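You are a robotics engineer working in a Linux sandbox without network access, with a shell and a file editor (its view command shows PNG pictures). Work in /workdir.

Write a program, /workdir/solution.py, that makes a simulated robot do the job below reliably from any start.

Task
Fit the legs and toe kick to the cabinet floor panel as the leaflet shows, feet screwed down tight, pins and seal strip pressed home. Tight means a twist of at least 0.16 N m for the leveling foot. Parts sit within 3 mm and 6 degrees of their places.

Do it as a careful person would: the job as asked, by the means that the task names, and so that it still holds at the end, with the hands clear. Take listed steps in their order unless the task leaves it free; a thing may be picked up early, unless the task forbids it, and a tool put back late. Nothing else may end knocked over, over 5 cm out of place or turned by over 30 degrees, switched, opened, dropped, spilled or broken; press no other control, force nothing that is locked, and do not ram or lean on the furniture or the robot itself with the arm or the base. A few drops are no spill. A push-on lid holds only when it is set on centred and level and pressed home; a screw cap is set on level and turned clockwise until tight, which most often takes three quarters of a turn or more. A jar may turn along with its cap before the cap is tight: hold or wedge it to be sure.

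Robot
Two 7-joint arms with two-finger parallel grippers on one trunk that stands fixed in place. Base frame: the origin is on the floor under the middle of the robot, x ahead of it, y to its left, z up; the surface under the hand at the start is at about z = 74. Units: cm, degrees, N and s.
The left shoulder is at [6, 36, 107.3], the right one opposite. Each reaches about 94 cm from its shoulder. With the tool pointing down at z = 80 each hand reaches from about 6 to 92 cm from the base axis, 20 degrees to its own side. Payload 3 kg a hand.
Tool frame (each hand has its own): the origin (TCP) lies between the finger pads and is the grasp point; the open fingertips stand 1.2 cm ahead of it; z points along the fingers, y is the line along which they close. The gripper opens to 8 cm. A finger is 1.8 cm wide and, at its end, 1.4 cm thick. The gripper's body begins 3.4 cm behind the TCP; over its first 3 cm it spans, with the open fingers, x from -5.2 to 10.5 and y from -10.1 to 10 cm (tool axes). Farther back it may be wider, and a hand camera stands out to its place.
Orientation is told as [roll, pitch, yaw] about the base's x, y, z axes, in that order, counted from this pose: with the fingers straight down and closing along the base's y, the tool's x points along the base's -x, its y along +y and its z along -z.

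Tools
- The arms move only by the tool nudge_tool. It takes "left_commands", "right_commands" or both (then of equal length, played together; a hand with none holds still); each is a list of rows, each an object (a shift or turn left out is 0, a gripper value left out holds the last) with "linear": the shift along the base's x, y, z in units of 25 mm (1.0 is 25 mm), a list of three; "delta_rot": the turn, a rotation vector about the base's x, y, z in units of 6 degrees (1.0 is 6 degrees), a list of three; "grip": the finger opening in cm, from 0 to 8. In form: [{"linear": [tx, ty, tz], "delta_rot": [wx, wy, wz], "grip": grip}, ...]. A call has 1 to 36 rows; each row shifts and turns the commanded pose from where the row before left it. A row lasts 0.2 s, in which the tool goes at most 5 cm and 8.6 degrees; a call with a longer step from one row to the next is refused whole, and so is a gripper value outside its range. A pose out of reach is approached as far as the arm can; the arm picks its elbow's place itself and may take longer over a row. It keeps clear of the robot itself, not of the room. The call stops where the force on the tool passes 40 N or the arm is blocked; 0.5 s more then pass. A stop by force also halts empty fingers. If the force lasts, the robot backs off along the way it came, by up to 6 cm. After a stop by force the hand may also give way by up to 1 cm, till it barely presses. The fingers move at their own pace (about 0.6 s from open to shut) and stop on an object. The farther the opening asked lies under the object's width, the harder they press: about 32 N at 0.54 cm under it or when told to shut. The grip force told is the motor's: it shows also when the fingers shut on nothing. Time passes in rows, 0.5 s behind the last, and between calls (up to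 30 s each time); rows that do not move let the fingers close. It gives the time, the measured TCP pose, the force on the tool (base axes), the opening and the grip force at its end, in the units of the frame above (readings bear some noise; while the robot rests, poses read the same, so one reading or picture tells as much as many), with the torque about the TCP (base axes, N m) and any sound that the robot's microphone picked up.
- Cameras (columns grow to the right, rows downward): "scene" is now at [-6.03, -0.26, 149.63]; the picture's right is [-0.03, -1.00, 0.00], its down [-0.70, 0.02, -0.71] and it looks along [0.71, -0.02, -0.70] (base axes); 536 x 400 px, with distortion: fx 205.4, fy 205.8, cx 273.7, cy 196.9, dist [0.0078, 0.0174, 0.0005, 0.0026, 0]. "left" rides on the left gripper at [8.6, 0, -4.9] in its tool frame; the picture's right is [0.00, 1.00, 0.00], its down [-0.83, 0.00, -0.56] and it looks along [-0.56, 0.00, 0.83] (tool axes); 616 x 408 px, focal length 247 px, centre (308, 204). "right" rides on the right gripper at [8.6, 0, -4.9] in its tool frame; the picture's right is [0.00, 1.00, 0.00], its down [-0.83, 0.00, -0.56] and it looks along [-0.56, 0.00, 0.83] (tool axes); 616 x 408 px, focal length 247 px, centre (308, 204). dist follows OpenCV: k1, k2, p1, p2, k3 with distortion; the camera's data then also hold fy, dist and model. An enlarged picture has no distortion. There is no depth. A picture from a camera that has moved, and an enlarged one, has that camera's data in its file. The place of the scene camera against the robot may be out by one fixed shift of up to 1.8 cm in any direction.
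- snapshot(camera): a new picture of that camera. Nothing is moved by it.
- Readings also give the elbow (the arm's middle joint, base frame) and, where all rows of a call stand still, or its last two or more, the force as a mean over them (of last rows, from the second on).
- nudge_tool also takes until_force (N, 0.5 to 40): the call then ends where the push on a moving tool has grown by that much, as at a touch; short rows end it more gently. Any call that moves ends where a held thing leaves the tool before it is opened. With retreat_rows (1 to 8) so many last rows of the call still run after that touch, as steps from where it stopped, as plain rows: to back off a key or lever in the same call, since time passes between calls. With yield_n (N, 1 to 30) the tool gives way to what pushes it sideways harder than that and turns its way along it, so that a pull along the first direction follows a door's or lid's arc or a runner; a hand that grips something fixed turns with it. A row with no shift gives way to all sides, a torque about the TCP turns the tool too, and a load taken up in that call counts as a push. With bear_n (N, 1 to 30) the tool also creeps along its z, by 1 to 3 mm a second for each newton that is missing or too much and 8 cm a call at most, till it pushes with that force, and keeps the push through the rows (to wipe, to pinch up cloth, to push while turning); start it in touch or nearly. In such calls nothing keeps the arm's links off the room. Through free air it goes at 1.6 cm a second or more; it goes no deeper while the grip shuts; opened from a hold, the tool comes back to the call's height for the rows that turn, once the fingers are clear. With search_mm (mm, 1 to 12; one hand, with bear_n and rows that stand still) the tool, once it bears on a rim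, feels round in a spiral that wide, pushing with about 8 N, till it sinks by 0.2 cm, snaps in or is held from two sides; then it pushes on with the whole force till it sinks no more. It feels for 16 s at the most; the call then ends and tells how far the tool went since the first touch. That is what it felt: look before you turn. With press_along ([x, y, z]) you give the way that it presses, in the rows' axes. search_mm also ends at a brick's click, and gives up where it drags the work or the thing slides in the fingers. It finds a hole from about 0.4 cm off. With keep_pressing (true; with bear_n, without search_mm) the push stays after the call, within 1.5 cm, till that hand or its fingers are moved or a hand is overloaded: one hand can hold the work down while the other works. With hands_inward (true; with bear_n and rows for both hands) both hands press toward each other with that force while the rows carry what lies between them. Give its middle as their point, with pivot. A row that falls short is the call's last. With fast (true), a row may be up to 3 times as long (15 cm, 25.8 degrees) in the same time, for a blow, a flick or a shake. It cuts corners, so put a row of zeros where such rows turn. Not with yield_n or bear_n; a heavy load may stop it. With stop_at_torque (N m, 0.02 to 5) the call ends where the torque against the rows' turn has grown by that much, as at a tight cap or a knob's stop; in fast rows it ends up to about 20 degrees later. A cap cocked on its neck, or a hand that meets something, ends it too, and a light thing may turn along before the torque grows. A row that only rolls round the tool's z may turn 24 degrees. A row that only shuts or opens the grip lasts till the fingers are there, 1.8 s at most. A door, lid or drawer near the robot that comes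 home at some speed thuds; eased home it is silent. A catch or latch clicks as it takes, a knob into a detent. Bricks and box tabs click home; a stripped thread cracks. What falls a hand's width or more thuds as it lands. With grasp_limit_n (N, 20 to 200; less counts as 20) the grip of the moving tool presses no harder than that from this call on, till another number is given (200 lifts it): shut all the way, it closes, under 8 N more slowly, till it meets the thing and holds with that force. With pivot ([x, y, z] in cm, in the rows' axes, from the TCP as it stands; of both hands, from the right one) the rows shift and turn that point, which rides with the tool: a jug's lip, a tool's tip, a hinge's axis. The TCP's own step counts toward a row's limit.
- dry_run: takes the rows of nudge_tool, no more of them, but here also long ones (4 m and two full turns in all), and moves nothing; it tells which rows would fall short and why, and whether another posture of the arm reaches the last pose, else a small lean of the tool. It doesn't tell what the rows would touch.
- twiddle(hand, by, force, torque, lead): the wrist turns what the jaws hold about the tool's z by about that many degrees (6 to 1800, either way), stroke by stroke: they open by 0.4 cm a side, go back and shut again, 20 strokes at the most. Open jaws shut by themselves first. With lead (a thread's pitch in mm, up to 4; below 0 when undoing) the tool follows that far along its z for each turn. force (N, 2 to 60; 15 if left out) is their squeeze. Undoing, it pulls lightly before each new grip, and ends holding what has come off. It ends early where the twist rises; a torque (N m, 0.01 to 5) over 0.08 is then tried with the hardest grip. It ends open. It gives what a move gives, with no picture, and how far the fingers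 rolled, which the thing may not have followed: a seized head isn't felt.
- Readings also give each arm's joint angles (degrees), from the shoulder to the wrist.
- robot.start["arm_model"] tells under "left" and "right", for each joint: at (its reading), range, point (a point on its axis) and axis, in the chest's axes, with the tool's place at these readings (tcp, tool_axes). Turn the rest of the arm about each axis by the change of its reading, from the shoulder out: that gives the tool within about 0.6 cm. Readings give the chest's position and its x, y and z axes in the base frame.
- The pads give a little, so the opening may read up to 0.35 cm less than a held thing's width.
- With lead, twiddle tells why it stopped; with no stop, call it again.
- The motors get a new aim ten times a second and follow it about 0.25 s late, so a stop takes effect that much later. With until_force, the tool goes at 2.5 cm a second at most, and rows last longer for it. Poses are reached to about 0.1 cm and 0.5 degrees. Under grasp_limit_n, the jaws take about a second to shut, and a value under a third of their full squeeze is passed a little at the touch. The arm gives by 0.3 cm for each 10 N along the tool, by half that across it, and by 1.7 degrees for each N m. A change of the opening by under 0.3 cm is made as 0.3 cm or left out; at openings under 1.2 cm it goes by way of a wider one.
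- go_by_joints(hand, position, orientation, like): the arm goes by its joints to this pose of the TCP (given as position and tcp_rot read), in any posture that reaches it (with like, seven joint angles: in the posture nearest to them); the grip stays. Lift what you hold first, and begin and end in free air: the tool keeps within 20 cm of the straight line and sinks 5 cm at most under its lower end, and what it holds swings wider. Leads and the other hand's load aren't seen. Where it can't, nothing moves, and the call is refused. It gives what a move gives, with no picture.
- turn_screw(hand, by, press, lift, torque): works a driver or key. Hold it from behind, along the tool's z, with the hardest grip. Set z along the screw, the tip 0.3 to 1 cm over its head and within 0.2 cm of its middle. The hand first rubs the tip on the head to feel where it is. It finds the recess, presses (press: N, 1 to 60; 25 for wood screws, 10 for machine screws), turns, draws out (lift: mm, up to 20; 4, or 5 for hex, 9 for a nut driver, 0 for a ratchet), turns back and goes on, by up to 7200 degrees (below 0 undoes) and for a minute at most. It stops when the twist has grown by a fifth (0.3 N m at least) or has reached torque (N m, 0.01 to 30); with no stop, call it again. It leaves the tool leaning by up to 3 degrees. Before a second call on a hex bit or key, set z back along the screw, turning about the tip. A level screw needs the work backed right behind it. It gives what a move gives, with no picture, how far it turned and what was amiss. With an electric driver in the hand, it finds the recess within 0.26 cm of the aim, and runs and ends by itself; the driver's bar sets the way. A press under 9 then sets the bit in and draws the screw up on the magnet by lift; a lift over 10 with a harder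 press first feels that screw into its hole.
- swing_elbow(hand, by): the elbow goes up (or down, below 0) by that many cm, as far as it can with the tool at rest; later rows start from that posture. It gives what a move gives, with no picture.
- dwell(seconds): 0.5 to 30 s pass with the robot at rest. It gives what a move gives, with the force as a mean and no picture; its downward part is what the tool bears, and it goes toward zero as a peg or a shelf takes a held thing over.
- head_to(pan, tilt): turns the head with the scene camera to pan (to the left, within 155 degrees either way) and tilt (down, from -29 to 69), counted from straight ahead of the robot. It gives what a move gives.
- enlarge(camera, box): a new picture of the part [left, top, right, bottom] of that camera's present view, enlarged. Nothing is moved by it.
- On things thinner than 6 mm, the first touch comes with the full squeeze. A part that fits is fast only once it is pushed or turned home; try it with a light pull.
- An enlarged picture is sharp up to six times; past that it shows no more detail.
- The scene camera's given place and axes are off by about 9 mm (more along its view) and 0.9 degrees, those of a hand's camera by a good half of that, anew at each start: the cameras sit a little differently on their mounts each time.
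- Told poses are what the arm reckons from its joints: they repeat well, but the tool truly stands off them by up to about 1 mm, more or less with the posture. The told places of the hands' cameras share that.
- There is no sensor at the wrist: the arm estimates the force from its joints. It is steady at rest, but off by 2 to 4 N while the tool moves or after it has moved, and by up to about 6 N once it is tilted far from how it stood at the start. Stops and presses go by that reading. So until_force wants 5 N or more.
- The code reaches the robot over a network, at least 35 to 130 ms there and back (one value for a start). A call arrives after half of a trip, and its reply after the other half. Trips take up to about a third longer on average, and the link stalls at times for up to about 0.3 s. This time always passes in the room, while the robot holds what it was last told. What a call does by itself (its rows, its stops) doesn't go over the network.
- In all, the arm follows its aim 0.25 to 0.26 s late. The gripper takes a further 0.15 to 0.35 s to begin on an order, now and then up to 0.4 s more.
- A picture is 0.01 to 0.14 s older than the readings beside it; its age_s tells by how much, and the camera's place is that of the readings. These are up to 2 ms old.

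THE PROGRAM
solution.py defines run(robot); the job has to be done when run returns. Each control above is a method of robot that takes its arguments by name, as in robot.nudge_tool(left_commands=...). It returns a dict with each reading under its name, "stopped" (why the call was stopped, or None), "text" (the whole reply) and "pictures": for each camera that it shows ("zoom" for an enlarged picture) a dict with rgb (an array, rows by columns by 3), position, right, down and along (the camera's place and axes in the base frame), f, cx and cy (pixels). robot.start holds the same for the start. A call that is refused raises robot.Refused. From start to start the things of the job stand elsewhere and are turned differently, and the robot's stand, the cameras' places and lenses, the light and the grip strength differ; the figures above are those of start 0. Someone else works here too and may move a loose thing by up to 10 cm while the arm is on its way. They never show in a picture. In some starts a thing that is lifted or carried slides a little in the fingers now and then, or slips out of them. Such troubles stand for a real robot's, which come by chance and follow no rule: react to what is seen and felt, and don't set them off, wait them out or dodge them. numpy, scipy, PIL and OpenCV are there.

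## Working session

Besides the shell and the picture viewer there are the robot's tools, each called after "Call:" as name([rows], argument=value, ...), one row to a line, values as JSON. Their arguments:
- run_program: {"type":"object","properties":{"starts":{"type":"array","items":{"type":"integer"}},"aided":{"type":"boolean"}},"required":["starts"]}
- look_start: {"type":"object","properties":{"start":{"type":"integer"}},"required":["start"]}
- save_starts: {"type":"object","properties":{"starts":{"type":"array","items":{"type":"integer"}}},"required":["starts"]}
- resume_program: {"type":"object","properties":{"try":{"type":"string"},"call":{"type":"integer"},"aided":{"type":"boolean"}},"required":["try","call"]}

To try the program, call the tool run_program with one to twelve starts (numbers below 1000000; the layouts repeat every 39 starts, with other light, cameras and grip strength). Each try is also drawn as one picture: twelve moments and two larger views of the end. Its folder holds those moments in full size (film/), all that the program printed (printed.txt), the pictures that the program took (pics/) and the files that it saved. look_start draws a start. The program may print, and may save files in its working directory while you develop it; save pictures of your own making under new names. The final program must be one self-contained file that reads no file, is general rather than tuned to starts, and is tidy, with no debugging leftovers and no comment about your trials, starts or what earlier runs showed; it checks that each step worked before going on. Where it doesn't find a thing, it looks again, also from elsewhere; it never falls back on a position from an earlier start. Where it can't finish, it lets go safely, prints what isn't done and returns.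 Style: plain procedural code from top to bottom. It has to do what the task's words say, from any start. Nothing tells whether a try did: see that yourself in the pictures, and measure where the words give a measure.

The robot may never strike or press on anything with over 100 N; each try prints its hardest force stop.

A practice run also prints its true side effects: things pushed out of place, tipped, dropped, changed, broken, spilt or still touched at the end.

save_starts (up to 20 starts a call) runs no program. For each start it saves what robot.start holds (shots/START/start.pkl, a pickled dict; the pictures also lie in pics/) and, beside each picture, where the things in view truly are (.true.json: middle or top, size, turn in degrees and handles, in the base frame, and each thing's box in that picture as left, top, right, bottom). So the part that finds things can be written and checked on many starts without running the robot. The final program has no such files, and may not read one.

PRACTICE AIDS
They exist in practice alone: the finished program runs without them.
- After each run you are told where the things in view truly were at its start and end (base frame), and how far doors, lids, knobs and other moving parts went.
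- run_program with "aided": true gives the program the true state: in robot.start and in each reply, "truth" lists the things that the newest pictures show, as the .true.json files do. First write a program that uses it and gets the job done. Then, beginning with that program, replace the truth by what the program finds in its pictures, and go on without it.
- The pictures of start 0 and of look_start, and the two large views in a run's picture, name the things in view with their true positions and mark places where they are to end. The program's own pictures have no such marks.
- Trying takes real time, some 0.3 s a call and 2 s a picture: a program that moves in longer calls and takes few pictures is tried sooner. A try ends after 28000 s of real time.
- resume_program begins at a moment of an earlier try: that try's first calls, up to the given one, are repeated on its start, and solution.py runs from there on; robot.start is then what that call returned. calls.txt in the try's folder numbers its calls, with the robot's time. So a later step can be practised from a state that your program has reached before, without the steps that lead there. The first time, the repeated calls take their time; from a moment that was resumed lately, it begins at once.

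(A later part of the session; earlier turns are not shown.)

```bash
cd /workdir; cat src/f_plan.py; sed -n 1,330p src/g_steps.py
```

```text
# ---------------------------------------------------------------- choosing a grasp

def directions(*angles):
    return [turn(z=angle)[:3, 0] for angle in angles]


ANY, ENDS = directions(*range(0, 360, 15)), [UP, -UP]
RING = [direction for direction in ANY if abs(direction[1]) > 0.8]

# Where a part may be held: a point in it, its width there, the directions in which the fingers may close,
# and how far ahead of the tool's centre that point may lie. The best come first.
GRASPS = {
    'socket': [((0, 0, 1.6), 4.15, ANY, (0.4, 0.75, 0)), ((0, 0, 0.25), 4.76, directions(90, 270), (0, 0.5))],
    'pin': [((0, 0, 0.6), 1.5, ANY, (0.8, 0.95)), ((0, 0, 0.95), 1.5, ANY, (0.9, 0)),
            ((0, 0, -0.3), 2.95, ENDS, (0.75, 0.95))],
    'leg': [((0, 0, 6.2), 3.2, ANY, (0, 0.6, 0.9)), ((0, 0, 4.6), 3.2, ANY, (0.2, 0.9)),
            ((0, 0, 2.9), 3.2, ANY, (0.2, 0.9)), ((0, 0, 0.9), 2.4, directions(0, 90, 180, 270), (0.4, 0.9)),
            ((0, 0, 3.6), 7.2, ENDS, (0.2, 0.7))],
    'clip': [((0, 0, 0.6), 4.3, RING, (0.85, 1.05, 0)), ((0.575, 0, 0.6), 5.45, directions(0, 180), (0.85, 1.05, 0)),
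             ((3.15, 0, 2.4), 2.0, directions(90, 270), (0.3, 0.8)),
             *(((x, y, 0.6), 1.2, ENDS, (0.5,)) for x, y in circle(1.9, start=110, end=250, count=3))],
    'foot': [((0, 0, 0.7), 4.75, ANY, (0.75, 1.0, 0)), ((0, 0, -1.0), 2.0, ANY, (0.4, 0.9)),
             ((0, 0, -0.3), 3.4, ENDS, (0.4,))],
    'board': [((0, 0, 7.2), 1.6, directions(0, 180), (0.2, 0.6, 0.9))],
    'seal': [((0, y, 0.6), 2.1, directions(0, 180), (0.85, 1.1, 1.35)) for y in (0, 3, -3)]
            + [((0, 0, 0.6), 1.2, ENDS, (0, 0.5))],
}
PITCHES = np.array([turn(y=pitch) for pitch in range(0, 360, 5)])
HOVER = 4.5


def grasps_of(kind, pose):
    """All ways to hold a part that lies in this pose: their costs, tool poses in the part's frame, and widths."""
    up, found = pose[2, :3], []
    levelling = turn(z=wrap(heading(up), 15) if abs(up[2]) < 0.99 else 0)
    for rank, (centre, width, closings, depths) in enumerate(GRASPS[kind]):
        offsets = [(0.2 * k + abs(aside), shift(aside, 0, -depth))
                   for k, depth in enumerate(depths) for aside in (0, 0.45, -0.45)]
        for closing in apply(levelling, closings) if len(closings) > 4 else closings:
            ahead = np.eye(3)[0] if closings is ENDS else -UP
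            upright = shift(*centre)
            upright[:3, :3] = np.c_[np.cross(closing, ahead), closing, ahead]
            turned = upright @ PITCHES
            found += [(0.4 * rank + cost, grasp @ offset, width)
                      for grasp in turned[slant(pose @ turned) < 9] for cost, offset in offsets]
    return [np.array(column) for column in zip(*found)]


def slant(poses):
    """What it costs that the tool leans and that its fingers do not close level; more than 9 will not do."""
    side, ahead = abs(poses[..., 2, 1]), -poses[..., 2, 2]
    lean = np.degrees(np.arccos(ahead.clip(-1, 1)))
    return lean / 50 + 0.08 * (lean > 3) + 2 * side + 99 * ((side > 0.58) | (lean > 56))


def hindrance(hand, poses, opening, room):
    """What it costs to come down to tool poses with the fingers this far open; more than 9 cannot be done."""
    cost = np.maximum(strain(hand, poses), strain(hand, shift(z=HOVER) @ poses))
    cost += 99 * (clearance(poses, np.vstack(HAND_BODY), room[1]) < 0.1)
    free = cost < 9
    cost[free] += [99, 0.4, 0.4] @ (hand_clearance(poses[free], (opening + 0 * cost)[free], room) < 0.1)
    return cost


def penalties(part, poses):
    """What it costs to try tool poses again that have not worked with this part."""
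    return sum(cost * (norm((poses - other) * [1, 1, 1, 0.15], axis=(1, 2)) < 0.35) for other, cost in part['barred'])


def shuts_freely(kind, grasps, widths):
    """Whether the fingers can shut to these widths without meeting another portion of the part."""
    points = apply_each(grasps, finger_points(widths + 0.3))
    return np.all([(points @ planes[:, :3].T + planes[:, 3]).max(-1).min(-1) > 0.06
                   for planes in MODELS[kind]['solids']], 0)


def in_batches(costs, size, best):
    """Yields the indices of costs, the lowest first, for as long as they can still beat the best move."""
    order = np.argsort(costs)
    for first in range(0, len(order), size):
        batch = order[first:first + size]
        if costs[batch[0]] >= best['cost'] - 0.02:
            return
        yield batch[costs[batch] < best['cost']]


def best_move(hand, part, pose, goals, room):
    """The cheapest grasp and goal (cost, pose) with which a part that lies in this pose can be taken and put there."""
    kind, best = part['kind'], dict(cost=9.0)
    extras, ends = (np.array(column) for column in zip(*goals))
    around = np.maximum(room, room_of([dict(kind=kind, pose=pose)], MARGINS[:1]))
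    costs, grasps, widths = grasps_of(kind, pose)
    starts = pose @ grasps
    rolls = wrist_state(hand, starts)[1]
    costs += slant(starts) + penalties(part, starts) + abs(rolls - read(hand, 'joint angles')[6]) / 700
    attitudes = ends[np.unique(ends[:, 2, :3].round(2), axis=0, return_index=True)[1]]
    least = costs + strain(hand, starts) + np.min([slant(end @ grasps) for end in attitudes], 0)
    for batch in in_batches(least, 48, best):
        openings = np.minimum(widths[batch] + [[1.4], [0.8]], 8.0)
        ways = np.array([hindrance(hand, starts[batch], opening, around) for opening in openings]) + [[0], [0.5]]
        picks = costs[batch] + ways.min(0) + 99 * ~shuts_freely(kind, grasps[batch], widths[batch])
        tools = ends @ grasps[batch, None]
        totals = picks[:, None] + extras + slant(tools) + abs(wrist_state(hand, tools)[1] - rolls[batch, None]) / 500
        totals += 99 * (strain(hand, tools) > 9) + 3 * np.maximum(0, -tools[..., 2, 0] - 0.42)
        for pairs in in_batches(totals.ravel(), 64, best):
            rows, columns = np.unravel_index(pairs, totals.shape)
            full = totals[rows, columns] + hindrance(hand, tools[rows, columns], widths[batch[rows]] + 0.8, room)
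            row, index = rows[full.argmin()], columns[full.argmin()]
            if full.min() < best['cost']:
                best.update(cost=full.min(), hand=hand, grasp=grasps[batch[row]], width=widths[batch[row]],
                            opening=openings[ways[:, row].argmin(), row], goal=ends[index], index=index)
    return best if 'hand' in best else None


# ---------------------------------------------------------------- where the parts belong

# For each kind: the hand that fits it, how far above its place it first meets its mate, and the heights above
# its place at which the fingers may let it go.
FITTING = dict(socket=('left', 1.1, [0]), pin=('left', 1.8, [0.45, 0.95]), leg=('left', 1.6, [0]),
               clip=('right', 5.5, [0.8, 1.3, 2.0]), foot=('right', 2.0, [0]), board=('right', 2.05, [0]),
               seal=('right', 0.9, [0]))
MATES = dict(socket='panel', pin='socket', leg='socket', clip='leg', foot='leg', board='clip', seal='board')


def panel():
    return things('panel')[0]


def move_panel(pose):
    """Takes note that the panel, with all that is on it, now lies at this pose."""
    change = pose @ inv(panel()['pose'])
    for thing in [panel(), *things(state='fitted')]:
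        thing['pose'] = change @ thing['pose']


def on_panel(kind, corner=None):
    return next(iter(things(kind, state='fitted', corner=corner)), None)


def place_of(kind, corner=None):
    base = panel()['pose']
    if kind == 'seal':
        return level_pose(on_panel('board')['pose']) @ shift(z=7.4)
    if kind == 'board':
        return base @ shift(11.53)
    x, y = BIG_HOLES[corner]
    if kind == 'clip':
        return base @ shift(x, y, 2.2)
    offsets = dict(socket=shift(), pin=shift(TAB, 0, 0.5), leg=shift(z=0.5), foot=shift(z=7.7))
    return base @ shift(x, y) @ turn(z=-90 * np.sign(y)) @ offsets[kind]


def spin_of(part):
    """How far a fitted socket or clip has to be turned about its axis to point the right way."""
    return wrap(heading(place_of(part['kind'], part['corner'])[:3, 0]) - heading(part['pose'][:3, 0]))


# ---------------------------------------------------------------- keeping track of the parts

def refit(thing, views, doubt):
    """Fits a known thing to views anew; tells whether it was seen at its place."""
    pose, score = fit(thing['kind'], thing['pose'], views, doubt, blockers_for(thing))
    log('refit', thing['kind'], 'by', (pose[:3, 3] - thing['pose'][:3, 3]), rotation_of(pose @ inv(thing['pose'])).round(1), 'score', score)  #DEV
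    seen = score > 0.35 and norm(pose[:3, 3] - thing['pose'][:3, 3]) < 0.6
    if seen:
        thing['pose'] = pose
    return seen


def refit_work(views):
    """Fits the panel and all that is on it as one body; tells whether it was seen."""
    group = [(t['kind'], t['pose'], blockers_for(t)) for t in [panel(), *things(state='fitted')]]
    pivot = panel()['pose'][:3, 3]
    starts = [(shift(x), [0.7, 0.7, 0.07, 0, 0, 2.0]) for x in (0, -1.1, 1.1)]
    motion, score = refit_group(group, pivot, views, [0.2, 0.2, 0.07, 0, 0, 0.7], starts)
    log('refit work by', apply(motion, pivot) - pivot, rotation_of(motion).round(1), 'score', score)  #DEV
    if score > 0.33:
        move_panel(level_pose(motion @ panel()['pose']))
    return score > 0.33


def find_work(hand):
    """Looks for the panel afresh."""
    for yaw in (0, -50, 40):
        views = views_of(hand, np.array([68, 0, TABLE + 2]), [(0, yaw, 0)], 34)
        pose, score = search_panel(views[0])
        if score > 0.35:
            move_panel(shift(z=TABLE + 1.8 - pose[2, 3]) @ level_pose(pose))
            if refit_work(views):
                return
    raise RuntimeError('the panel was not found again')


def refit_held(hand, views):
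    """Measures how the held part sits in the fingers. It slides most readily downward, and turns between the pads."""
    part, pose = STATE['held'][hand], tool(hand)
    sideways, pads = unit(np.cross(pose[:3, 1], UP)), apply(pose, [0, 0, 0.5])
    if part['kind'] in LONG:
        doubt, enough = np.array([0.25, 0.15, 0.2, 0.5, 1.0, 0.7]), 0.6
        changes = [shift(*slide * sideways) for slide in np.arange(-10, 10.1, 0.8)]
    else:
        doubt, enough = np.array([0.04, 0.03, 0.15, 0.3, 0.6, 2.0]), 0.52
        changes = [about(pads, np.r_[0, 0, 0, angle * pose[:3, 1]]) for angle in range(-36, 37, 9)]
    motion, score = refit_group([(part['kind'], part['pose'], blockers_for(part))], pads, views, doubt,
                                [(np.eye(4), 4 * doubt), *((change, 1.5 * doubt) for change in changes)], enough,
                                np.c_[sideways, pose[:3, 1], np.cross(sideways, pose[:3, 1])])
    log('held', part['kind'], 'by', apply(inv(pose) @ motion, pose[:3, 3]), rotation_of(inv(pose) @ motion @ pose).round(1), 'score', score)  #DEV
    if score > 0.25:
        part['pose'] = motion @ part['pose']
        part['grip'] = inv(pose) @ part['pose']


def seen_in_place(part, views):
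    """Whether a fitted part is seen fully down in its place. Notes how a socket or clip has spun there."""
    kind, place = part['kind'], part['pose']
    doubt = [0.15, 0.15, 0.2, 0.5, 0.5, 0.5] if kind in LONG else [0.04, 0.04, 0.2, 0.2, 0.2, 2.5]
    spins = kind in ('socket', 'clip')
    pose, score = (fit if kind == 'leg' else fit_closely)(kind, place, views, doubt, blockers_for(part), (0, 0, 0))
    error = inv(place_of(kind, part['corner'])) @ pose
    log('in place', kind, part['corner'], desc(error), 'score', score, truth_of(part))  #DEV
    if score < 0.3 or abs(error[2, 3]) > 0.38 or norm(error[:2, 3]) > 0.3 or lean_of(error) > 4:
        return False
    if spins or kind in LONG:
        part['pose'] = place @ turn(z=heading((inv(place) @ pose)[:3, 0])) if spins else level_pose(pose)
    return True


def search_round(part, views, centre, reach):
    """The best pose and score for a lost part near a point, among all the ways in which it can have come to lie."""
    kind, last = part['kind'], part['pose']
    model, heights, blockers = MODELS[kind], room_of(others(part), [0])[0], blockers_for(part)
    twins = [t for t in others(part) if t['kind'] == kind]
    doubt = np.array([0.3, 0.3, 0.2, *[min(16 / model['radius'], 6)] * 3])
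    lying = [turn(z=yaw) @ pose for pose in (resting(kind, down) for down in DOWNS[kind])
             for yaw in yaws_of(kind, pose, np.clip(70 / model['radius'], 3, 20))]

    def square(point, half):
        return point[0] - half, point[0] + half, point[1] - half, point[1] + half

    def rating(pose, score):
        gap, middle = clearance(pose, model['skin'], heights), apply(pose, model['middle'])
        unlikely = gap > 0.5 or (gap < -0.6 and lean_of(pose) > 20)
        impossible = apply(pose, model['corners'])[:, 2].min() < TABLE - 0.6
        shown = edge_weight(kind, pose, views, blockers) / (edge_weight(kind, pose, views, ()) + 10)
        return (score - 0.3 * max(0.6 - shown, 0) - 0.08 * unlikely - impossible
                - 0.05 * sum(norm(middle - miss) < 0.8 for miss in part['missed']))

    def best(fitter, poses, count, doubt=doubt):
        fits = [fitter(kind, pose, views, doubt, blockers) for pose in poses if not overlaps(kind, pose, twins)]
        unlike = []
        for pose, score in sorted(((pose, rating(pose, score)) for pose, score in fits), key=lambda f: -f[1]):
            if not overlaps(kind, pose, twins) and all(norm((pose - other)[:3, 2:]) > 0.4 for other, _ in unlike):
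                unlike.append((pose, score))
        return unlike[:count]

    trials = [shift(z=-drop) @ last for drop in np.arange(0, middle_of(part)[2] - TABLE, 0.5)]
    trials += guesses(kind, views, square(centre, reach), [shift(*-middle_of(part)[:2]) @ t for t in trials], 12)
    fits = best(fit, trials + guesses(kind, views, square(centre, reach), lying, 60, heights), 5)
    log('stage one', [(desc(p), round(float(s), 2)) for p, s in fits[:2]])  #DEV
    if not fits:
        return None, 0.0
    for middle in [apply(pose, model['middle']) for pose, _ in fits[:1 if fits[0][1] > 0.6 else 3]]:
        levels = [shift(z=middle[2] + rise - apply(pose, model['middle'])[2]) @ pose
                  for rise in np.arange(-1.5, 1.6, 0.5) for pose in lying]
        fits += best(fit, guesses(kind, views, square(middle, 1.5), levels, 24), 4)
    fits = best(fit_closely, [pose for pose, _ in best(fit, [pose for pose, _ in fits], 4)], 4, 0.5 * doubt)
    log('search', kind, len(trials), [(desc(p), round(float(s), 2)) for p, s in fits])  #DEV
    rivals = [f for f in fits if overlaps(kind, f[0], [dict(part, pose=fits[0][0], state='loose')])]
    pose, score = most_telling(kind, rivals or fits[:1], views, blockers, fits[0][1] / 2)
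    return right_way_round(pose, views, blockers) if kind == 'board' else pose, score


def find_again(part):
    """Looks for a part that was dropped or moved: first round its last place, then all over the bench."""
    last, best = middle_of(part), (None, 0.0)
    spots = sorted(product((60, 82), (-31, 0, 31)), key=lambda spot: norm(spot - last[:2]))
    for index, spot in enumerate([last[:2], *spots, last[:2]]):
        hand = 'left' if spot[1] + 8 * SIDE[FITTING[part['kind']][0]] > 0 else 'right'
        turns = [(0, 0, 0), (0, -75, 10), (0, 50, 0)] if index < 7 else [(0, -35, 20), (0, -140, 25), (0, 20, -20)]
        views = views_of(hand, np.r_[spot, TABLE + 2], turns, 25 if index % 7 == 0 else 31)
        refit_work(views)
        best = max(best, search_round(part, views, spot, 12 if index % 7 == 0 else 18), key=lambda f: f[1])
        if best[1] > 0.5 - 0.02 * index:
            part.update(pose=best[0], state='loose', strayed=True)
            log('found again', part['kind'], desc(part['pose']), best[1], truth_of(part))  #DEV
            return
    raise RuntimeError(f"the {part['kind']} was not found again")


# ---------------------------------------------------------------- taking a part and letting it go

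def choose(part, goals, hands):
    """How to take a part to one of its goals, with the first of the hands that can; None if there is no way."""
    room = room_of(others(part))
    for hand in hands:
        for _ in range(6):
            move = best_move(hand, part, part['pose'], goals, room)
            if move is None:
                break
            stops = [shift(z=lift) @ end @ move['grasp'] for end in (part['pose'], move['goal']) for lift in (HOVER, 0)]
            log('choose', part['kind'], hand, 'cost', move['cost'], numbers_of(hand, stops[1]).round(1), numbers_of(hand, stops[3]).round(1), 'open', move['opening'], 'at', move['grasp'][:3, 3].round(2))  #DEV
            if max(stop[2, 2] for stop in stops) < -0.98 or arm_can(hand, stops):
                return move
            part['barred'].append((stops[1], 9.0))
    return None


def take(part, move):
    """Looks at a part from just above and, if it lies where it was, takes it and lifts it."""
    hand, kind = move['hand'], part['kind']
    withdraw(OTHER[hand])
    travel(hand, shift(z=HOVER) @ part['pose'] @ move['grasp'], move['opening'])
    turning = np.clip(12 / MODELS[kind]['radius'], 1.2, 3)
    height, leaning = (0.1, turning / 2) if part.get('strayed') else (0.04, turning / 12)
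    if not refit(part, [look(hand)], [0.22, 0.22, height, leaning, leaning, turning]):
        part['state'] = 'lost'
        part['missed'].append(middle_of(part))
        raise RuntimeError(f'the {kind} is not where it was')
    target = part['pose'] @ move['grasp']
    if not step_to(hand, shift(z=1.6) @ target, 1.0, until_force=12):
        step_to(hand, target, 0.5, until_force=10)
    width = set_grip(hand, 0) if error_of(hand, target) < 0.35 else 0
    if not -0.45 < width - move['width'] < 0.25:
        set_grip(hand, move['opening'])
        glide(hand, shift(z=HOVER) @ tool(hand))
        part['state'] = 'lost'
        part['barred'].append((target, 1.0))
        part['missed'].append(middle_of(part))
        raise RuntimeError(f'the {kind} did not come to lie between the fingers')
    grip = inv(tool(hand)) @ part['pose']
    grip[1, 3] -= (grip @ move['grasp'])[1, 3]
    part.update(grip=grip, width=width, origin=part['pose'], state='held', snaps=STATE['snaps'], adopted=False)
    STATE['held'][hand] = part
    glide(hand, shift(z=2.5) @ tool(hand), 0.8)


def holding_at(hand, pose, height=0.0):
    """The tool's pose with the held part so far above a pose."""
    return shift(z=height) @ pose @ inv(STATE['held'][hand]['grip'])


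def height_over(hand, pose):
    return tool(hand)[2, 3] - holding_at(hand, pose)[2, 3]


def let_go(hand, **features):
    part = STATE['held'].pop(hand)
    part.update({'pose': tool(hand) @ part['grip'], 'hand': hand, **features})
    if read(hand, 'opening') < part['width'] + 0.6:
        set_grip(hand, part['width'] + 0.9)
    glide(hand, shift(z=HOVER) @ tool(hand), 1.5)


def space_map(heights, level):
    """For each cell, how far it is to the nearest thing that stands higher than a level."""
    return CELL * cv2.distanceTransform((heights < level + 0.25).astype(np.uint8), cv2.DIST_L2, 5)


def free_spots(part):
    """The places on the panel and the bench that have the most room round them."""
    heights, rated = room_of(others(part), [0])[0], []
    for level in (TABLE, panel()['pose'][2, 3]):
        space = space_map(level + abs(heights - level), level)
        for point in np.mgrid[59:80:1.5, -45:46:1.5, level:level + 1].reshape(3, -1).T:
            rated.append((min(space[cells_of(point)], 8) - norm(point[:2] - [65, 0]) / 40, point))
    spots = []
    for _, point in sorted(rated, key=lambda r: -r[0]):
        if len(spots) < 3 and all(norm(point - spot) > 6 for spot in spots):
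            spots.append(point)
    return spots


def places_to_rest(part, poses):
    """Free places (cost, pose) for a part that is to lie in one of these ways; the more upright the better."""
    places = [(0.2 * k + lean_of(pose) / 25, shift(*spot) @ turn(z=yaw) @ pose)
              for k, spot in enumerate(free_spots(part)) for pose in poses for yaw in range(0, 360, 30)]
    heights = room_of(others(part), [0])[0]
    return [(cost, pose) for cost, pose in places if clearance(pose, MODELS[part['kind']]['skin'], heights) > -0.3]


def set_down(hand, goal):
    travel(hand, holding_at(hand, goal, 2.5))
    step_to(hand, holding_at(hand, goal, -0.4), 0.3, until_force=7)
    let_go(hand, state='lost')


def put_aside(hand):
    """Sets the held part down where there is room; a long one or a pin goes back to where it was taken."""
    part = STATE['held'][hand]
    glide(hand, shift(z=2) @ tool(hand), 1.0, until_force=15)
    if part['kind'] in (*LONG, 'pin'):
        return set_down(hand, part['origin'])
    costs, goals = zip(*places_to_rest(part, [resting(part['kind'], -(tool(hand) @ part['grip'])[2, :3])]))
    tools = np.array([holding_at(hand, goal) for goal in goals])
    swings = abs(wrist_state(hand, tools)[1] - read(hand, 'joint angles')[6]) / 200
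    set_down(hand, goals[np.argmin(costs + swings + hindrance(hand, tools, part['width'] + 0.8, room_of(others())))])


def first_move(part, places, goals, hands):
    """A move to one of the places, if possible one from which the part can go on to a goal."""
    room, first = room_of(others(part)), None
    for _ in range(6):
        move = choose(part, places, hands) if places else None
        if move is None:
            break
        if any(best_move(hand, part, move['goal'], goals, room) for hand in hands):
            return move
        first = first or move
        places = [(cost, pose) for cost, pose in places if norm(pose - move['goal']) > 1.2]
    return first


def ways_to_shove(part, hands):
    """Pushes with the shut fingers that a part is free to follow: cost, hand, the tool's first pose, the shift."""
    skin, middle = MODELS[part['kind']]['skin'], middle_of(part)
    points, room = apply(part['pose'], skin), room_of(others(part), (0, *MARGINS))
    around, floor = np.maximum(room[1:], room_of([part], MARGINS[:1])), points[:, 2].min()
    space = sum(np.minimum(space_map(room[0], floor + height), 4 + height) for height in (0.3, 4))
    tilts = [np.zeros(3), *(lean * axis for lean in (15, 30) for axis in ANY[::3])]
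    attitudes = np.array([posture([0, 0, 0], yaw, tilt) for yaw in range(0, 360, 15) for tilt in tilts])
    tips = apply_each(attitudes, np.vstack(finger_pieces(0)[::2]))
    for hand, direction, rise in product(hands, ANY[::2], (0.2, 0.6 * (points[:, 2].max() - floor))):
        starts, behind = attitudes.copy(), ((points - middle) @ direction).min() - 0.5 - (tips @ direction).max(1)
        starts[:, :3, 3] = middle + np.outer(behind, direction)
        starts[:, 2, 3] = floor + rise - tips[..., 2].min(1)
        costs, least = hindrance(hand, starts, 0, around), slant(starts) + penalties(part, starts) + rise
        for length in range(1, 11):
            slide, end, free = shift(*length * direction), middle + length * direction, costs < 9
            if not free.any() or end[0] < 55 or clearance(slide @ part['pose'], skin, room[0]) < -0.4:
                break
            costs[free] = np.maximum(costs[free], hindrance(hand, slide @ starts[free], 0, room[1:]))
            if costs.min() < 9 and length % 2 == 0:
                best = np.argmin(costs + least)
                yield costs[best] + least[best] + length / 20 - space[cells_of(end)] / 2, hand, starts[best], slide


def shove(part, goals, hands):
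    """Pushes a part that no hand can take toward more room, if possible to where it can go on to a goal."""
    ways, room = sorted(ways_to_shove(part, hands), key=lambda way: way[0]), room_of(others(part))
    if not ways:
        part.update(state='lost', missed=[*part['missed'], middle_of(part)])
        raise RuntimeError(f"the {part['kind']} lies where no hand can get at it")
```

```bash
cd /workdir; sed -n 331,626p src/g_steps.py; cat src/h_main.py src/x_drop.py
```

```text
    _, hand, start, slide = next((way for way in ways[:30] if best_move(way[1], part, way[3] @ part['pose'], goals, room)),
                                 ways[0])
    log('shove', part['kind'], hand, numbers_of(hand, start).round(1), slide[:3, 3])  #DEV
    part['barred'].append((start, 1.0))
    push(hand, start, slide @ start)
    part.update(state='lost', pose=slide @ part['pose'])


def push(hand, start, end):
    withdraw(OTHER[hand])
    travel(hand, shift(z=HOVER) @ start, 0)
    step_to(hand, start, 0.8, until_force=10)
    step_to(hand, end, 0.5, until_force=10)
    glide(hand, shift(z=HOVER) @ tool(hand), 1.5)


def turn_over(part, goals, hands):
    """Lays a part that cannot go straight to a goal nearer to upright, or else where there is more room."""
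    kind, lean, down = part['kind'], lean_of(part['pose']), -part['pose'][2, :3]
    poses = [shift(z=0.7 * (less > 0)) @ resting(kind, apply(turn(z=heading(down) + side) @ turn(y=-less), -UP))
             for less in LEANS[kind] if less < lean - 10 for side in range(0, 360, 90 if lean > 150 else 360)]
    better, roomier = places_to_rest(part, poses), places_to_rest(part, [resting(kind, down)])
    move = first_move(part, better, goals, hands) or first_move(part, roomier, goals + better, hands)
    if move is None:
        return shove(part, roomier or goals, hands)
    take(part, move)
    set_down(move['hand'], move['goal'])


# ---------------------------------------------------------------- setting a part in its place

def views_along(hand):
    """Views of the toe kick from one end and from aslant, by the hand that is free."""
    point, views = apply(place_of('board'), [-0.8, 7 * SIDE[hand], 6]), []
    for yaw, pitch in ((-45, -22), (-90, -24)):
        travel(hand, viewpoint(hand, point, yaw * SIDE[hand], pitch, 29), 8)
        views.append(look(hand))
    return views


def line_up(hand, corner, yaw):
    """Holds the part just over its place, measures both, and gives the pose that it is to go to."""
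    kind = STATE['held'][hand]['kind']

    def goal():
        place = place_of(kind, corner)
        if kind == 'pin':
            place[:3, 3] = apply(on_panel('socket', corner)['pose'], [TAB, 0, 0.5])
        return place @ turn(z=yaw)

    aside = shift(0.7 * (kind == 'board'))
    travel(hand, holding_at(hand, goal() @ aside, FITTING[kind][1] + (0.9 if kind in LONG else 1.8)))
    views = views_along(OTHER[hand]) if kind in LONG else [look(hand)]
    refit_held(hand, views)
    if kind == 'pin':
        seen_in_place(on_panel('socket', corner), views)
    if not refit_work(views):
        find_work(OTHER[hand] if kind in LONG else hand)
        return None
    if kind in ('pin', 'seal'):
        seen_in_place(on_panel('socket', corner) if kind == 'pin' else on_panel('board'), views)
    return goal()


def lower(hand, goal, entry, stop):
    """Lowers the held part into its mate until it is stop above its goal, feeling for the way in if it catches."""
    for height, pace, force in ((entry + 0.7, 1.0, 12), (entry + 0.25, 0.4, 10), (stop - 0.15, 0.25, 9)):
        if height < height_over(hand, goal):
            step_to(hand, holding_at(hand, goal, height), pace, until_force=force)
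    log('lowered', tool(hand)[:3, 3] - holding_at(hand, goal)[:3, 3], rotation_of(tool(hand) @ inv(holding_at(hand, goal))).round(1))  #DEV
    if height_over(hand, goal) > entry - 0.3:
        play(hand, [{}] * 5, bear_n=10, search_mm=4, press_along=[0, 0, -1])
        log('searched', tool(hand)[:3, 3] - holding_at(hand, goal)[:3, 3])  #DEV
    if stop + 0.3 < height_over(hand, goal) <= entry - 0.3:
        step_to(hand, shift(z=stop - 0.15 - height_over(hand, goal)) @ tool(hand), 0.25, until_force=15)
        log('poked', tool(hand)[:3, 3] - holding_at(hand, goal)[:3, 3])  #DEV
    return height_over(hand, goal) <= entry - 0.3


def poke(hand, path, stop):
    """Takes the held pin along a path, just clear of what it stood on, and lowers it; tells how high it then is."""
    now, height = tool(hand), height_over(hand, path[-1]) + 0.12
    poses = [shift(z=0.12) @ now] + [shift(*(holding_at(hand, pose, height) - now)[:3, 3]) @ now for pose in path]
    play(hand, rows_for(now, poses), until_force=12)
    step_to(hand, holding_at(hand, path[-1], stop - 0.15), 0.25, until_force=9)
    log('poked', tool(hand)[:3, 3] - holding_at(hand, path[-1])[:3, 3])  #DEV
    return height_over(hand, path[-1])


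def lower_pin(hand, goal, corner, stop):
    """Sets the pin's tip in the socket's tab, swings the tab with it, and pokes along that arc for the panel's hole."""
    socket, deep = on_panel('socket', corner), max(0.85, stop + 0.15)
    for height, pace, force in ((2.7, 1.0, 12), (2.25, 0.4, 10), (stop - 0.15, 0.25, 9)):
        step_to(hand, holding_at(hand, goal, height), pace, until_force=force)
    log('spin', spin_of(socket), 'lowered', tool(hand)[:3, 3] - holding_at(hand, goal)[:3, 3])  #DEV
    for x, y in [*circle(0.18, count=6), *circle(0.34, start=30, end=390, count=6)]:
        if height_over(hand, goal) > 1.5 and poke(hand, [shift(x, y) @ goal], stop) <= 1.5:
            goal = shift(x, y) @ goal
    for miss in (0, 2, -2, 4, -4):
        if deep < height_over(hand, goal) <= 1.5:
            start, swing = socket['pose'], spin_of(socket) + miss
            socket['pose'] = start @ turn(z=swing)
            arc = [start @ turn(z=angle) for angle in np.linspace(0, swing, int(abs(swing) / 4) + 2)[1:]]
            path = [shift(*apply(pose, [TAB, 0, 0]) - apply(start, [TAB, 0, 0])) @ goal for pose in arc]
            poke(hand, path, stop)
            goal = path[-1]
    if height_over(hand, goal) <= deep:
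        socket['pose'] = place_of('socket', corner)
    return height_over(hand, goal) <= deep


def lower_board(hand, goal):
    """Brings the board's face up to the tongues and slides it down them, so that its brackets go over them."""
    for aside, height in ((0.6, 2.6), (-0.15, 2.5), (-0.15, 1.2), (0, -0.15)):
        step_to(hand, holding_at(hand, goal @ shift(aside), height), 0.25, until_force=8)
        log('board', aside, height, tool(hand)[:3, 3] - holding_at(hand, goal)[:3, 3], rotation_of(tool(hand) @ inv(holding_at(hand, goal))).round(1))  #DEV
        if height_over(hand, goal) > max(height, 0) + 0.35:
            return False
    return True


def lower_seal(hand, goal):
    for height, pace in ((1.4, 0.4), (1.1, 0.3), (-0.4, 0.15)):
        step_to(hand, holding_at(hand, goal, height), pace, until_force=14)
        log('seal', height, tool(hand)[:3, 3] - holding_at(hand, goal)[:3, 3], rotation_of(tool(hand) @ inv(holding_at(hand, goal))).round(1))  #DEV
    return height_over(hand, goal) < 1.0


def screw_down(hand):
    """Turns the foot until it is tight, and tells whether it got so."""
    for _ in range(4):
        stopped = call('twiddle', hand=hand, by=1800, force=20, torque=0.3, lead=4)['stopped']
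        if stopped:
            return 'torque' in stopped
    return False


def insert(hand, corner, yaw, stop):
    """Lines the held part up and puts it into its mate; tells whether it went in."""
    kind = STATE['held'][hand]['kind']
    goal, entry = line_up(hand, corner, yaw), FITTING[kind][1]
    if goal is None:
        return False
    if kind == 'pin':
        return lower_pin(hand, goal, corner, stop)
    if kind in LONG:
        return (lower_board if kind == 'board' else lower_seal)(hand, goal)
    return lower(hand, goal, entry, 1.55 if kind == 'foot' else stop)


def set_in(part, corner):
    """Takes a part to its place and leaves it there."""
    kind = part['kind']
    first, _, stops = FITTING[kind]
    hands = [first, OTHER[first]]
    ways = [(0.6 * k, stop, yaw) for k, stop in enumerate(stops) for yaw in range(0, 360, SYMMETRY[kind] or 15)]
    goals = [(cost, place_of(kind, corner) @ shift(z=stop) @ turn(z=yaw)) for cost, stop, yaw in ways]
    move = choose(part, goals, hands)
    if move is None:
        turn_over(part, goals, hands)
        return
    take(part, move)
    hand, (_, stop, yaw) = move['hand'], ways[move['index']]
    if not any(insert(hand, corner, yaw, stop) for _ in range(3)):
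        put_aside(hand)
        for mate in things(MATES[kind], state='fitted'):
            if corner in (None, mate['corner']):
                inspect(mate, at_hand=False)
        raise RuntimeError(f'the {kind} did not go into its place')
    on_axis = norm(part['grip'][:2, 3]) < 0.25 and part['grip'][2, 2] < -0.998
    tight = kind == 'foot' and on_axis and screw_down(hand)
    let_go(hand, state='fitted', corner=corner, done=False, tight=tight, pose=place_of(kind, corner) @ turn(z=yaw))


def easiest(point, yaws, opening, hands):
    """The hand, and its pose at a point with one of these turns, that comes down most easily."""
    poses, room = np.array([posture(point, yaw) for yaw in yaws]), room_of(others())
    costs = np.array([hindrance(hand, shift(z=0.4) @ poses, opening, room) + 2 * rank
                      + abs(wrist_state(hand, poses)[1] - read(hand, 'joint angles')[6]) / 300
                      for rank, hand in enumerate(hands)])
    row, column = np.unravel_index(costs.argmin(), costs.shape)
    return hands[row], poses[column]


def press(hand, pose, force):
    """Presses down with the shut fingers to a tool pose; tells how far above it they come to rest."""
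    withdraw(OTHER[hand])
    if read(hand, 'opening') > 0.3:
        set_grip(hand, 0)
    travel(hand, shift(z=2.5) @ pose)
    step_to(hand, shift(z=1.0) @ pose, 0.5, until_force=10)
    step_to(hand, shift(z=-0.3 - 0.03 * force) @ pose, 0.15, until_force=force)
    height = tool(hand)[2, 3] - pose[2, 3]
    log('pressed', force, height)  #DEV
    glide(hand, shift(z=2.5) @ pose)
    return height


def press_home(part, spots):
    """Presses on spots of a part's top, harder if no snap is heard; tells whether it is fully down at all of them."""
    place, hands = place_of(part['kind'], part['corner']), [part['hand'], OTHER[part['hand']]]
    yaws = heading(place[:3, 0]) + np.array([0, 180, 20, -20, 160, 200, 90, -90])
    for force in (24, 38):
        heights = [press(*easiest(apply(place, spot) + 1.2 * UP, yaws, 0, hands), force) for spot in spots]
        if STATE['snaps'] > part['snaps'] and max(heights) < 0.45:
            return True
    return max(np.abs(heights)) < 0.35


def tighten(foot):
    """Takes hold of a foot that stands in its leg and screws it down; tells whether it got tight."""
    hand, pose = easiest(apply(foot['pose'], [0, 0, 1.45]), range(0, 360, 30), 6.2, HANDS[::-1])
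    withdraw(OTHER[hand])
    travel(hand, shift(z=HOVER) @ pose, 6.2)
    step_to(hand, pose, 0.8, until_force=10)
    foot.update(tight=screw_down(hand), hand=hand, pose=place_of('foot', foot['corner']))
    glide(hand, shift(z=HOVER) @ tool(hand), 1.5)
    return foot['tight']


def square_clip(clip, hand):
    """Turns a clip on its leg by shutting the fingers on its tongue where the tongue ought to be."""
    place = place_of('clip', clip['corner'])
    _, pose = easiest(apply(place, [3.5, 0, 4.0]), heading(place[:3, 0]) + np.array([0, 180]), 7.5, [hand])
    withdraw(OTHER[hand])
    travel(hand, shift(z=HOVER) @ pose, 7.5)
    step_to(hand, pose, 0.6, until_force=10)
    set_grip(hand, 2.05)
    set_grip(hand, 4)
    glide(hand, shift(z=HOVER) @ pose, 1.5)
    clip['pose'] = place


def inspect(part, at_hand=True):
    """Looks whether a fitted part sits in its place: from where the hand is, and if in doubt from two more sides."""
    hand = part['hand']
    for first in (True, False):
        if first and part['kind'] in LONG:
            withdraw('right')
            views = views_along('left')
        elif first and at_hand:
            views = [look(hand)]
        else:
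            turns = [(0, -30, -12), (0, -110, 15)] if first else [(0, 10, 0), (0, -70, 10)]
            views = views_of(hand, middle_of(part), turns, 22)
        if refit_work(views) and seen_in_place(part, views):
            return
    part['state'] = 'lost'
    raise RuntimeError(f"the {part['kind']} does not sit in its place")


def finish(part):
    """Presses home what has to be pressed, and makes sure that the part is as it should be."""
    kind, fast = part['kind'], True
    if kind == 'foot':
        fast = part['tight'] or tighten(part)
    if kind in ('pin', 'seal'):
        fast = press_home(part, [(0, y, 1.2) for y in ((0, -11, 11) if kind == 'seal' else (0,))])
    inspect(part)
    if not fast:
        part['state'] = 'lost'
        raise RuntimeError(f'the {kind} is not fast')
    part['done'] = True


def adopt(part, corner):
    """Counts a part as set in its place if that is where it was found again."""
    kind, place = part['kind'], place_of(part['kind'], corner)
    error = inv(place) @ part['pose']
    highest = dict(pin=1.1, foot=2.1, seal=0.7).get(kind, 0.38)
    askew = kind in ('socket', 'clip', 'board') and abs(heading(error[:3, 0])) > 40
    if norm(error[:2, 3]) < 0.3 and -0.4 < error[2, 3] < highest and lean_of(error) < 6 and not askew:
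        height = max(error[2, 3], 0) if kind == 'foot' else 0
        part.update(state='fitted', corner=corner, done=False, tight=False, adopted=True, hand=FITTING[kind][0],
                    pose=place @ shift(z=height) @ turn(z=heading(error[:3, 0])))


def pull_panel():
    """Draws the panel near by its two near sockets, so that either hand reaches all of its holes."""
    for corner, (hand, yaws) in enumerate(zip(HANDS, ((-90, -70, -110), (-60, -45, 120, 135)))):
        hold = inv(panel()['pose']) @ easiest(apply(place_of('socket', corner), 2 * UP), yaws, 5.8, [hand])[1]
        travel(hand, shift(z=HOVER) @ panel()['pose'] @ hold, 5.8)
        if not refit_work([look(hand)]) or step_to(hand, panel()['pose'] @ hold, 1.0, until_force=12):
            raise RuntimeError('the panel could not be taken by its sockets')
    call('nudge_tool', left_commands=[dict(grip=0)], right_commands=[dict(grip=0)])
    start = panel()['pose']
    goal, yaw = shift(62.6, 0, start[2, 3]), heading(start[:3, 0])
    motions = [shift(*(start + s * (goal - start))[:3, 3]) @ turn(z=yaw * (1 - s)) @ inv(start)
               for s in np.linspace(0, 1, 25)[1:]]
    call('nudge_tool', **{f'{hand}_commands': rows_for(tool(hand), [m @ tool(hand) for m in motions]) for hand in HANDS})
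    move_panel(goal)
    call('nudge_tool', left_commands=[dict(grip=5.6)], right_commands=[dict(grip=5.6)])
    call('nudge_tool', **{f'{hand}_commands': [dict(linear=[0, 0, 0.7])] * 4 for hand in HANDS})
    withdraw('right')
    if not refit_work([look('left')]):
        find_work('left')


# ---------------------------------------------------------------- the job

STEPS = [*product(['socket', 'pin'], range(4)), *product(['leg'], (3, 2, 1, 0)), ('clip', 2), ('clip', 3),
         *product(['foot'], (2, 3, 0, 1)), ('board', None), ('seal', None)]
CORNERS = {0: 'near left ', 1: 'near right ', 2: 'far left ', 3: 'far right ', None: ''}


def get_ready():
    """Calibrates both hand cameras and finds all the parts."""
    views = []
    STATE['things'] = []
    for hand in HANDS[::-1]:
        STATE['offset'][hand], STATE['mount'][hand] = np.zeros(3), np.eye(4)
        withdraw(OTHER[hand])
        calibrate(hand)
        views += views_of(hand, np.array([88, 8 * SIDE[hand], TABLE + 6]), [(0, 0, -15)]) + survey(hand)[2:3]
    note_fixtures(views)


def steps_left():
    return [(kind, corner) for kind, corner in STEPS if not things(kind, state='fitted', corner=corner, done=True)]


def check_clips():
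    for hand, corner in (('left', 2), ('right', 3)):
        clip = on_panel('clip', corner)
        for _ in range(3):
            views = views_of(hand, apply(clip['pose'], [3, 0, 2]), [(0, -80, 10)], 20)
            if not (refit_work(views) and seen_in_place(clip, views)):
                inspect(clip)
            if abs(spin_of(clip)) < 4.5:
                break
            square_clip(clip, hand)


def do_step(kind, corner):
    for part in things(state='lost'):
        find_again(part)
    for part in things(kind, state='loose', adopted=False):
        if on_panel(kind, corner) is None:
            adopt(part, corner)
    if on_panel(kind, corner) is None:
        if (kind, corner) not in STEPS[:2] and panel()['pose'][0, 3] > 63.6 and not things('leg', state='fitted'):
            pull_panel()
        if kind == 'board':
            check_clips()
        set_in(min(things(kind, state='loose'),
                   key=lambda t: t['pose'][0, 3] + 0.3 * abs(t['pose'][1, 3]) - 100 * t.get('strayed', 0)), corner)
    if on_panel(kind, corner):
        finish(on_panel(kind, corner))


def lift_clear(hand):
    """Lets go of what a hand holds and lifts it clear; an arm that has stretched through is bent again."""
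    if hand in STATE['held']:
        let_go(hand, state='lost')
    if tool(hand)[2, 3] < 93:
        glide(hand, shift(z=93 - tool(hand)[2, 3]) @ tool(hand))
    if read(hand, 'joint angles')[3] < 27:
        call('go_by_joints', hand=hand, position=list(rest_pose(hand)[:3, 3]), orientation=[0, 0, 0],
             like=[0, -20, 0, 135, 0, 65, 0])


def succeeds(action, *arguments):
    """Does an action; tells whether it went through, and prints what went wrong if not."""
    try:
        action(*arguments)
    except (RuntimeError, STATE['robot'].Refused) as trouble:
        print(trouble)
        log('TROUBLE', trouble)  #DEV
        return False
    return True


def free_hands():
    for hand in HANDS:
        if hand in STATE['held']:
            succeeds(put_aside, hand)
        succeeds(lift_clear, hand)


def run(robot):
    STATE.update(robot=robot, reading=robot.start)
    for hand in HANDS:
        STATE['bias'][hand] = (camera_of(robot.start['pictures'][hand]) @ inv(MOUNT))[:3, 3] - read(hand, 'position')
        STATE['offset'][hand] = np.zeros(3)
    ready = any(succeeds(get_ready) for _ in range(3))
    tries = dict.fromkeys(STEPS, 0)
    while ready and steps_left() and tries[steps_left()[0]] < 10:
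        step = steps_left()[0]
        checkpoint('%s%s_%d' % (*step, tries[step]))  #DEV
        tries[step] += 1
        if not succeeds(do_step, *step):
            free_hands()
    for hand in HANDS:
        succeeds(withdraw, hand)
    log('real', time.time() - DEV['t0'], 'cpu', time.process_time(), 'left', steps_left())  #DEV
    missing = ', '.join(CORNERS[corner] + kind for kind, corner in steps_left())
    print(f'Not done: {missing}.' if missing else 'Done.')


# practice harness: lets parts fall in mid carry to exercise the recovery
import random
DROP_KINDS = ['socket', 'pin', 'pin', 'leg', 'clip', 'foot', 'foot', 'seal']
PLAN, GIVEN_UP = {}, []
_play, _do_step, _run, _steps_left, _line_up = play, do_step, run, steps_left, line_up
def line_up(hand, corner, yaw):
    DEV['armed'] = PLAN.pop((STATE['held'][hand]['kind'], corner), None)
    return _line_up(hand, corner, yaw)
def play(hand, rows, **options):
    share = DEV.get('armed')
    if share is not None and hand in STATE['held']:
        DEV['armed'] = None
        k = int(share * (len(rows) - 1)); load = STATE['held'].pop(hand)
        rows = [dict(r) for r in rows[:k + 3]]; rows[max(k - 1, 0)]['grip'] = min(load['width'] + 1.2, 8)
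        _play(hand, rows)
        load.update(pose=tool(hand) @ load['grip'], state='lost')
        log('DROPPED', load['kind'], desc(load['pose']))
        raise RuntimeError(f"test drop of the {load['kind']}")
    return _play(hand, rows, **options)
COUNT = {}
def do_step(kind, corner):
    COUNT[kind, corner] = COUNT.get((kind, corner), 0) + 1
    if COUNT[kind, corner] > 8 and kind in ('pin', 'foot'):
        log('GIVEN UP', kind, corner); print('given up', kind, corner); GIVEN_UP.append((kind, corner))
        for t in things(kind):
            if t.get('strayed') and t['state'] == 'loose' or t['state'] == 'fitted' and not t['done']: t['state'] = 'fixed'
        STATE['things'] = [t for t in things() if not (t['kind'] == kind and t['state'] == 'lost')]
        return
    _do_step(kind, corner)
def steps_left(): return [s for s in _steps_left() if s not in GIVEN_UP]
def run(robot):
    rng = random.Random(int(robot.start['pictures']['scene']['rgb'].sum()))
    for kind in DROP_KINDS:
        PLAN[rng.choice([s for s in STEPS if s[0] == kind and s not in PLAN])] = rng.uniform(0.15, 1.0)
    log('PLAN', PLAN)
    _run(robot)
```

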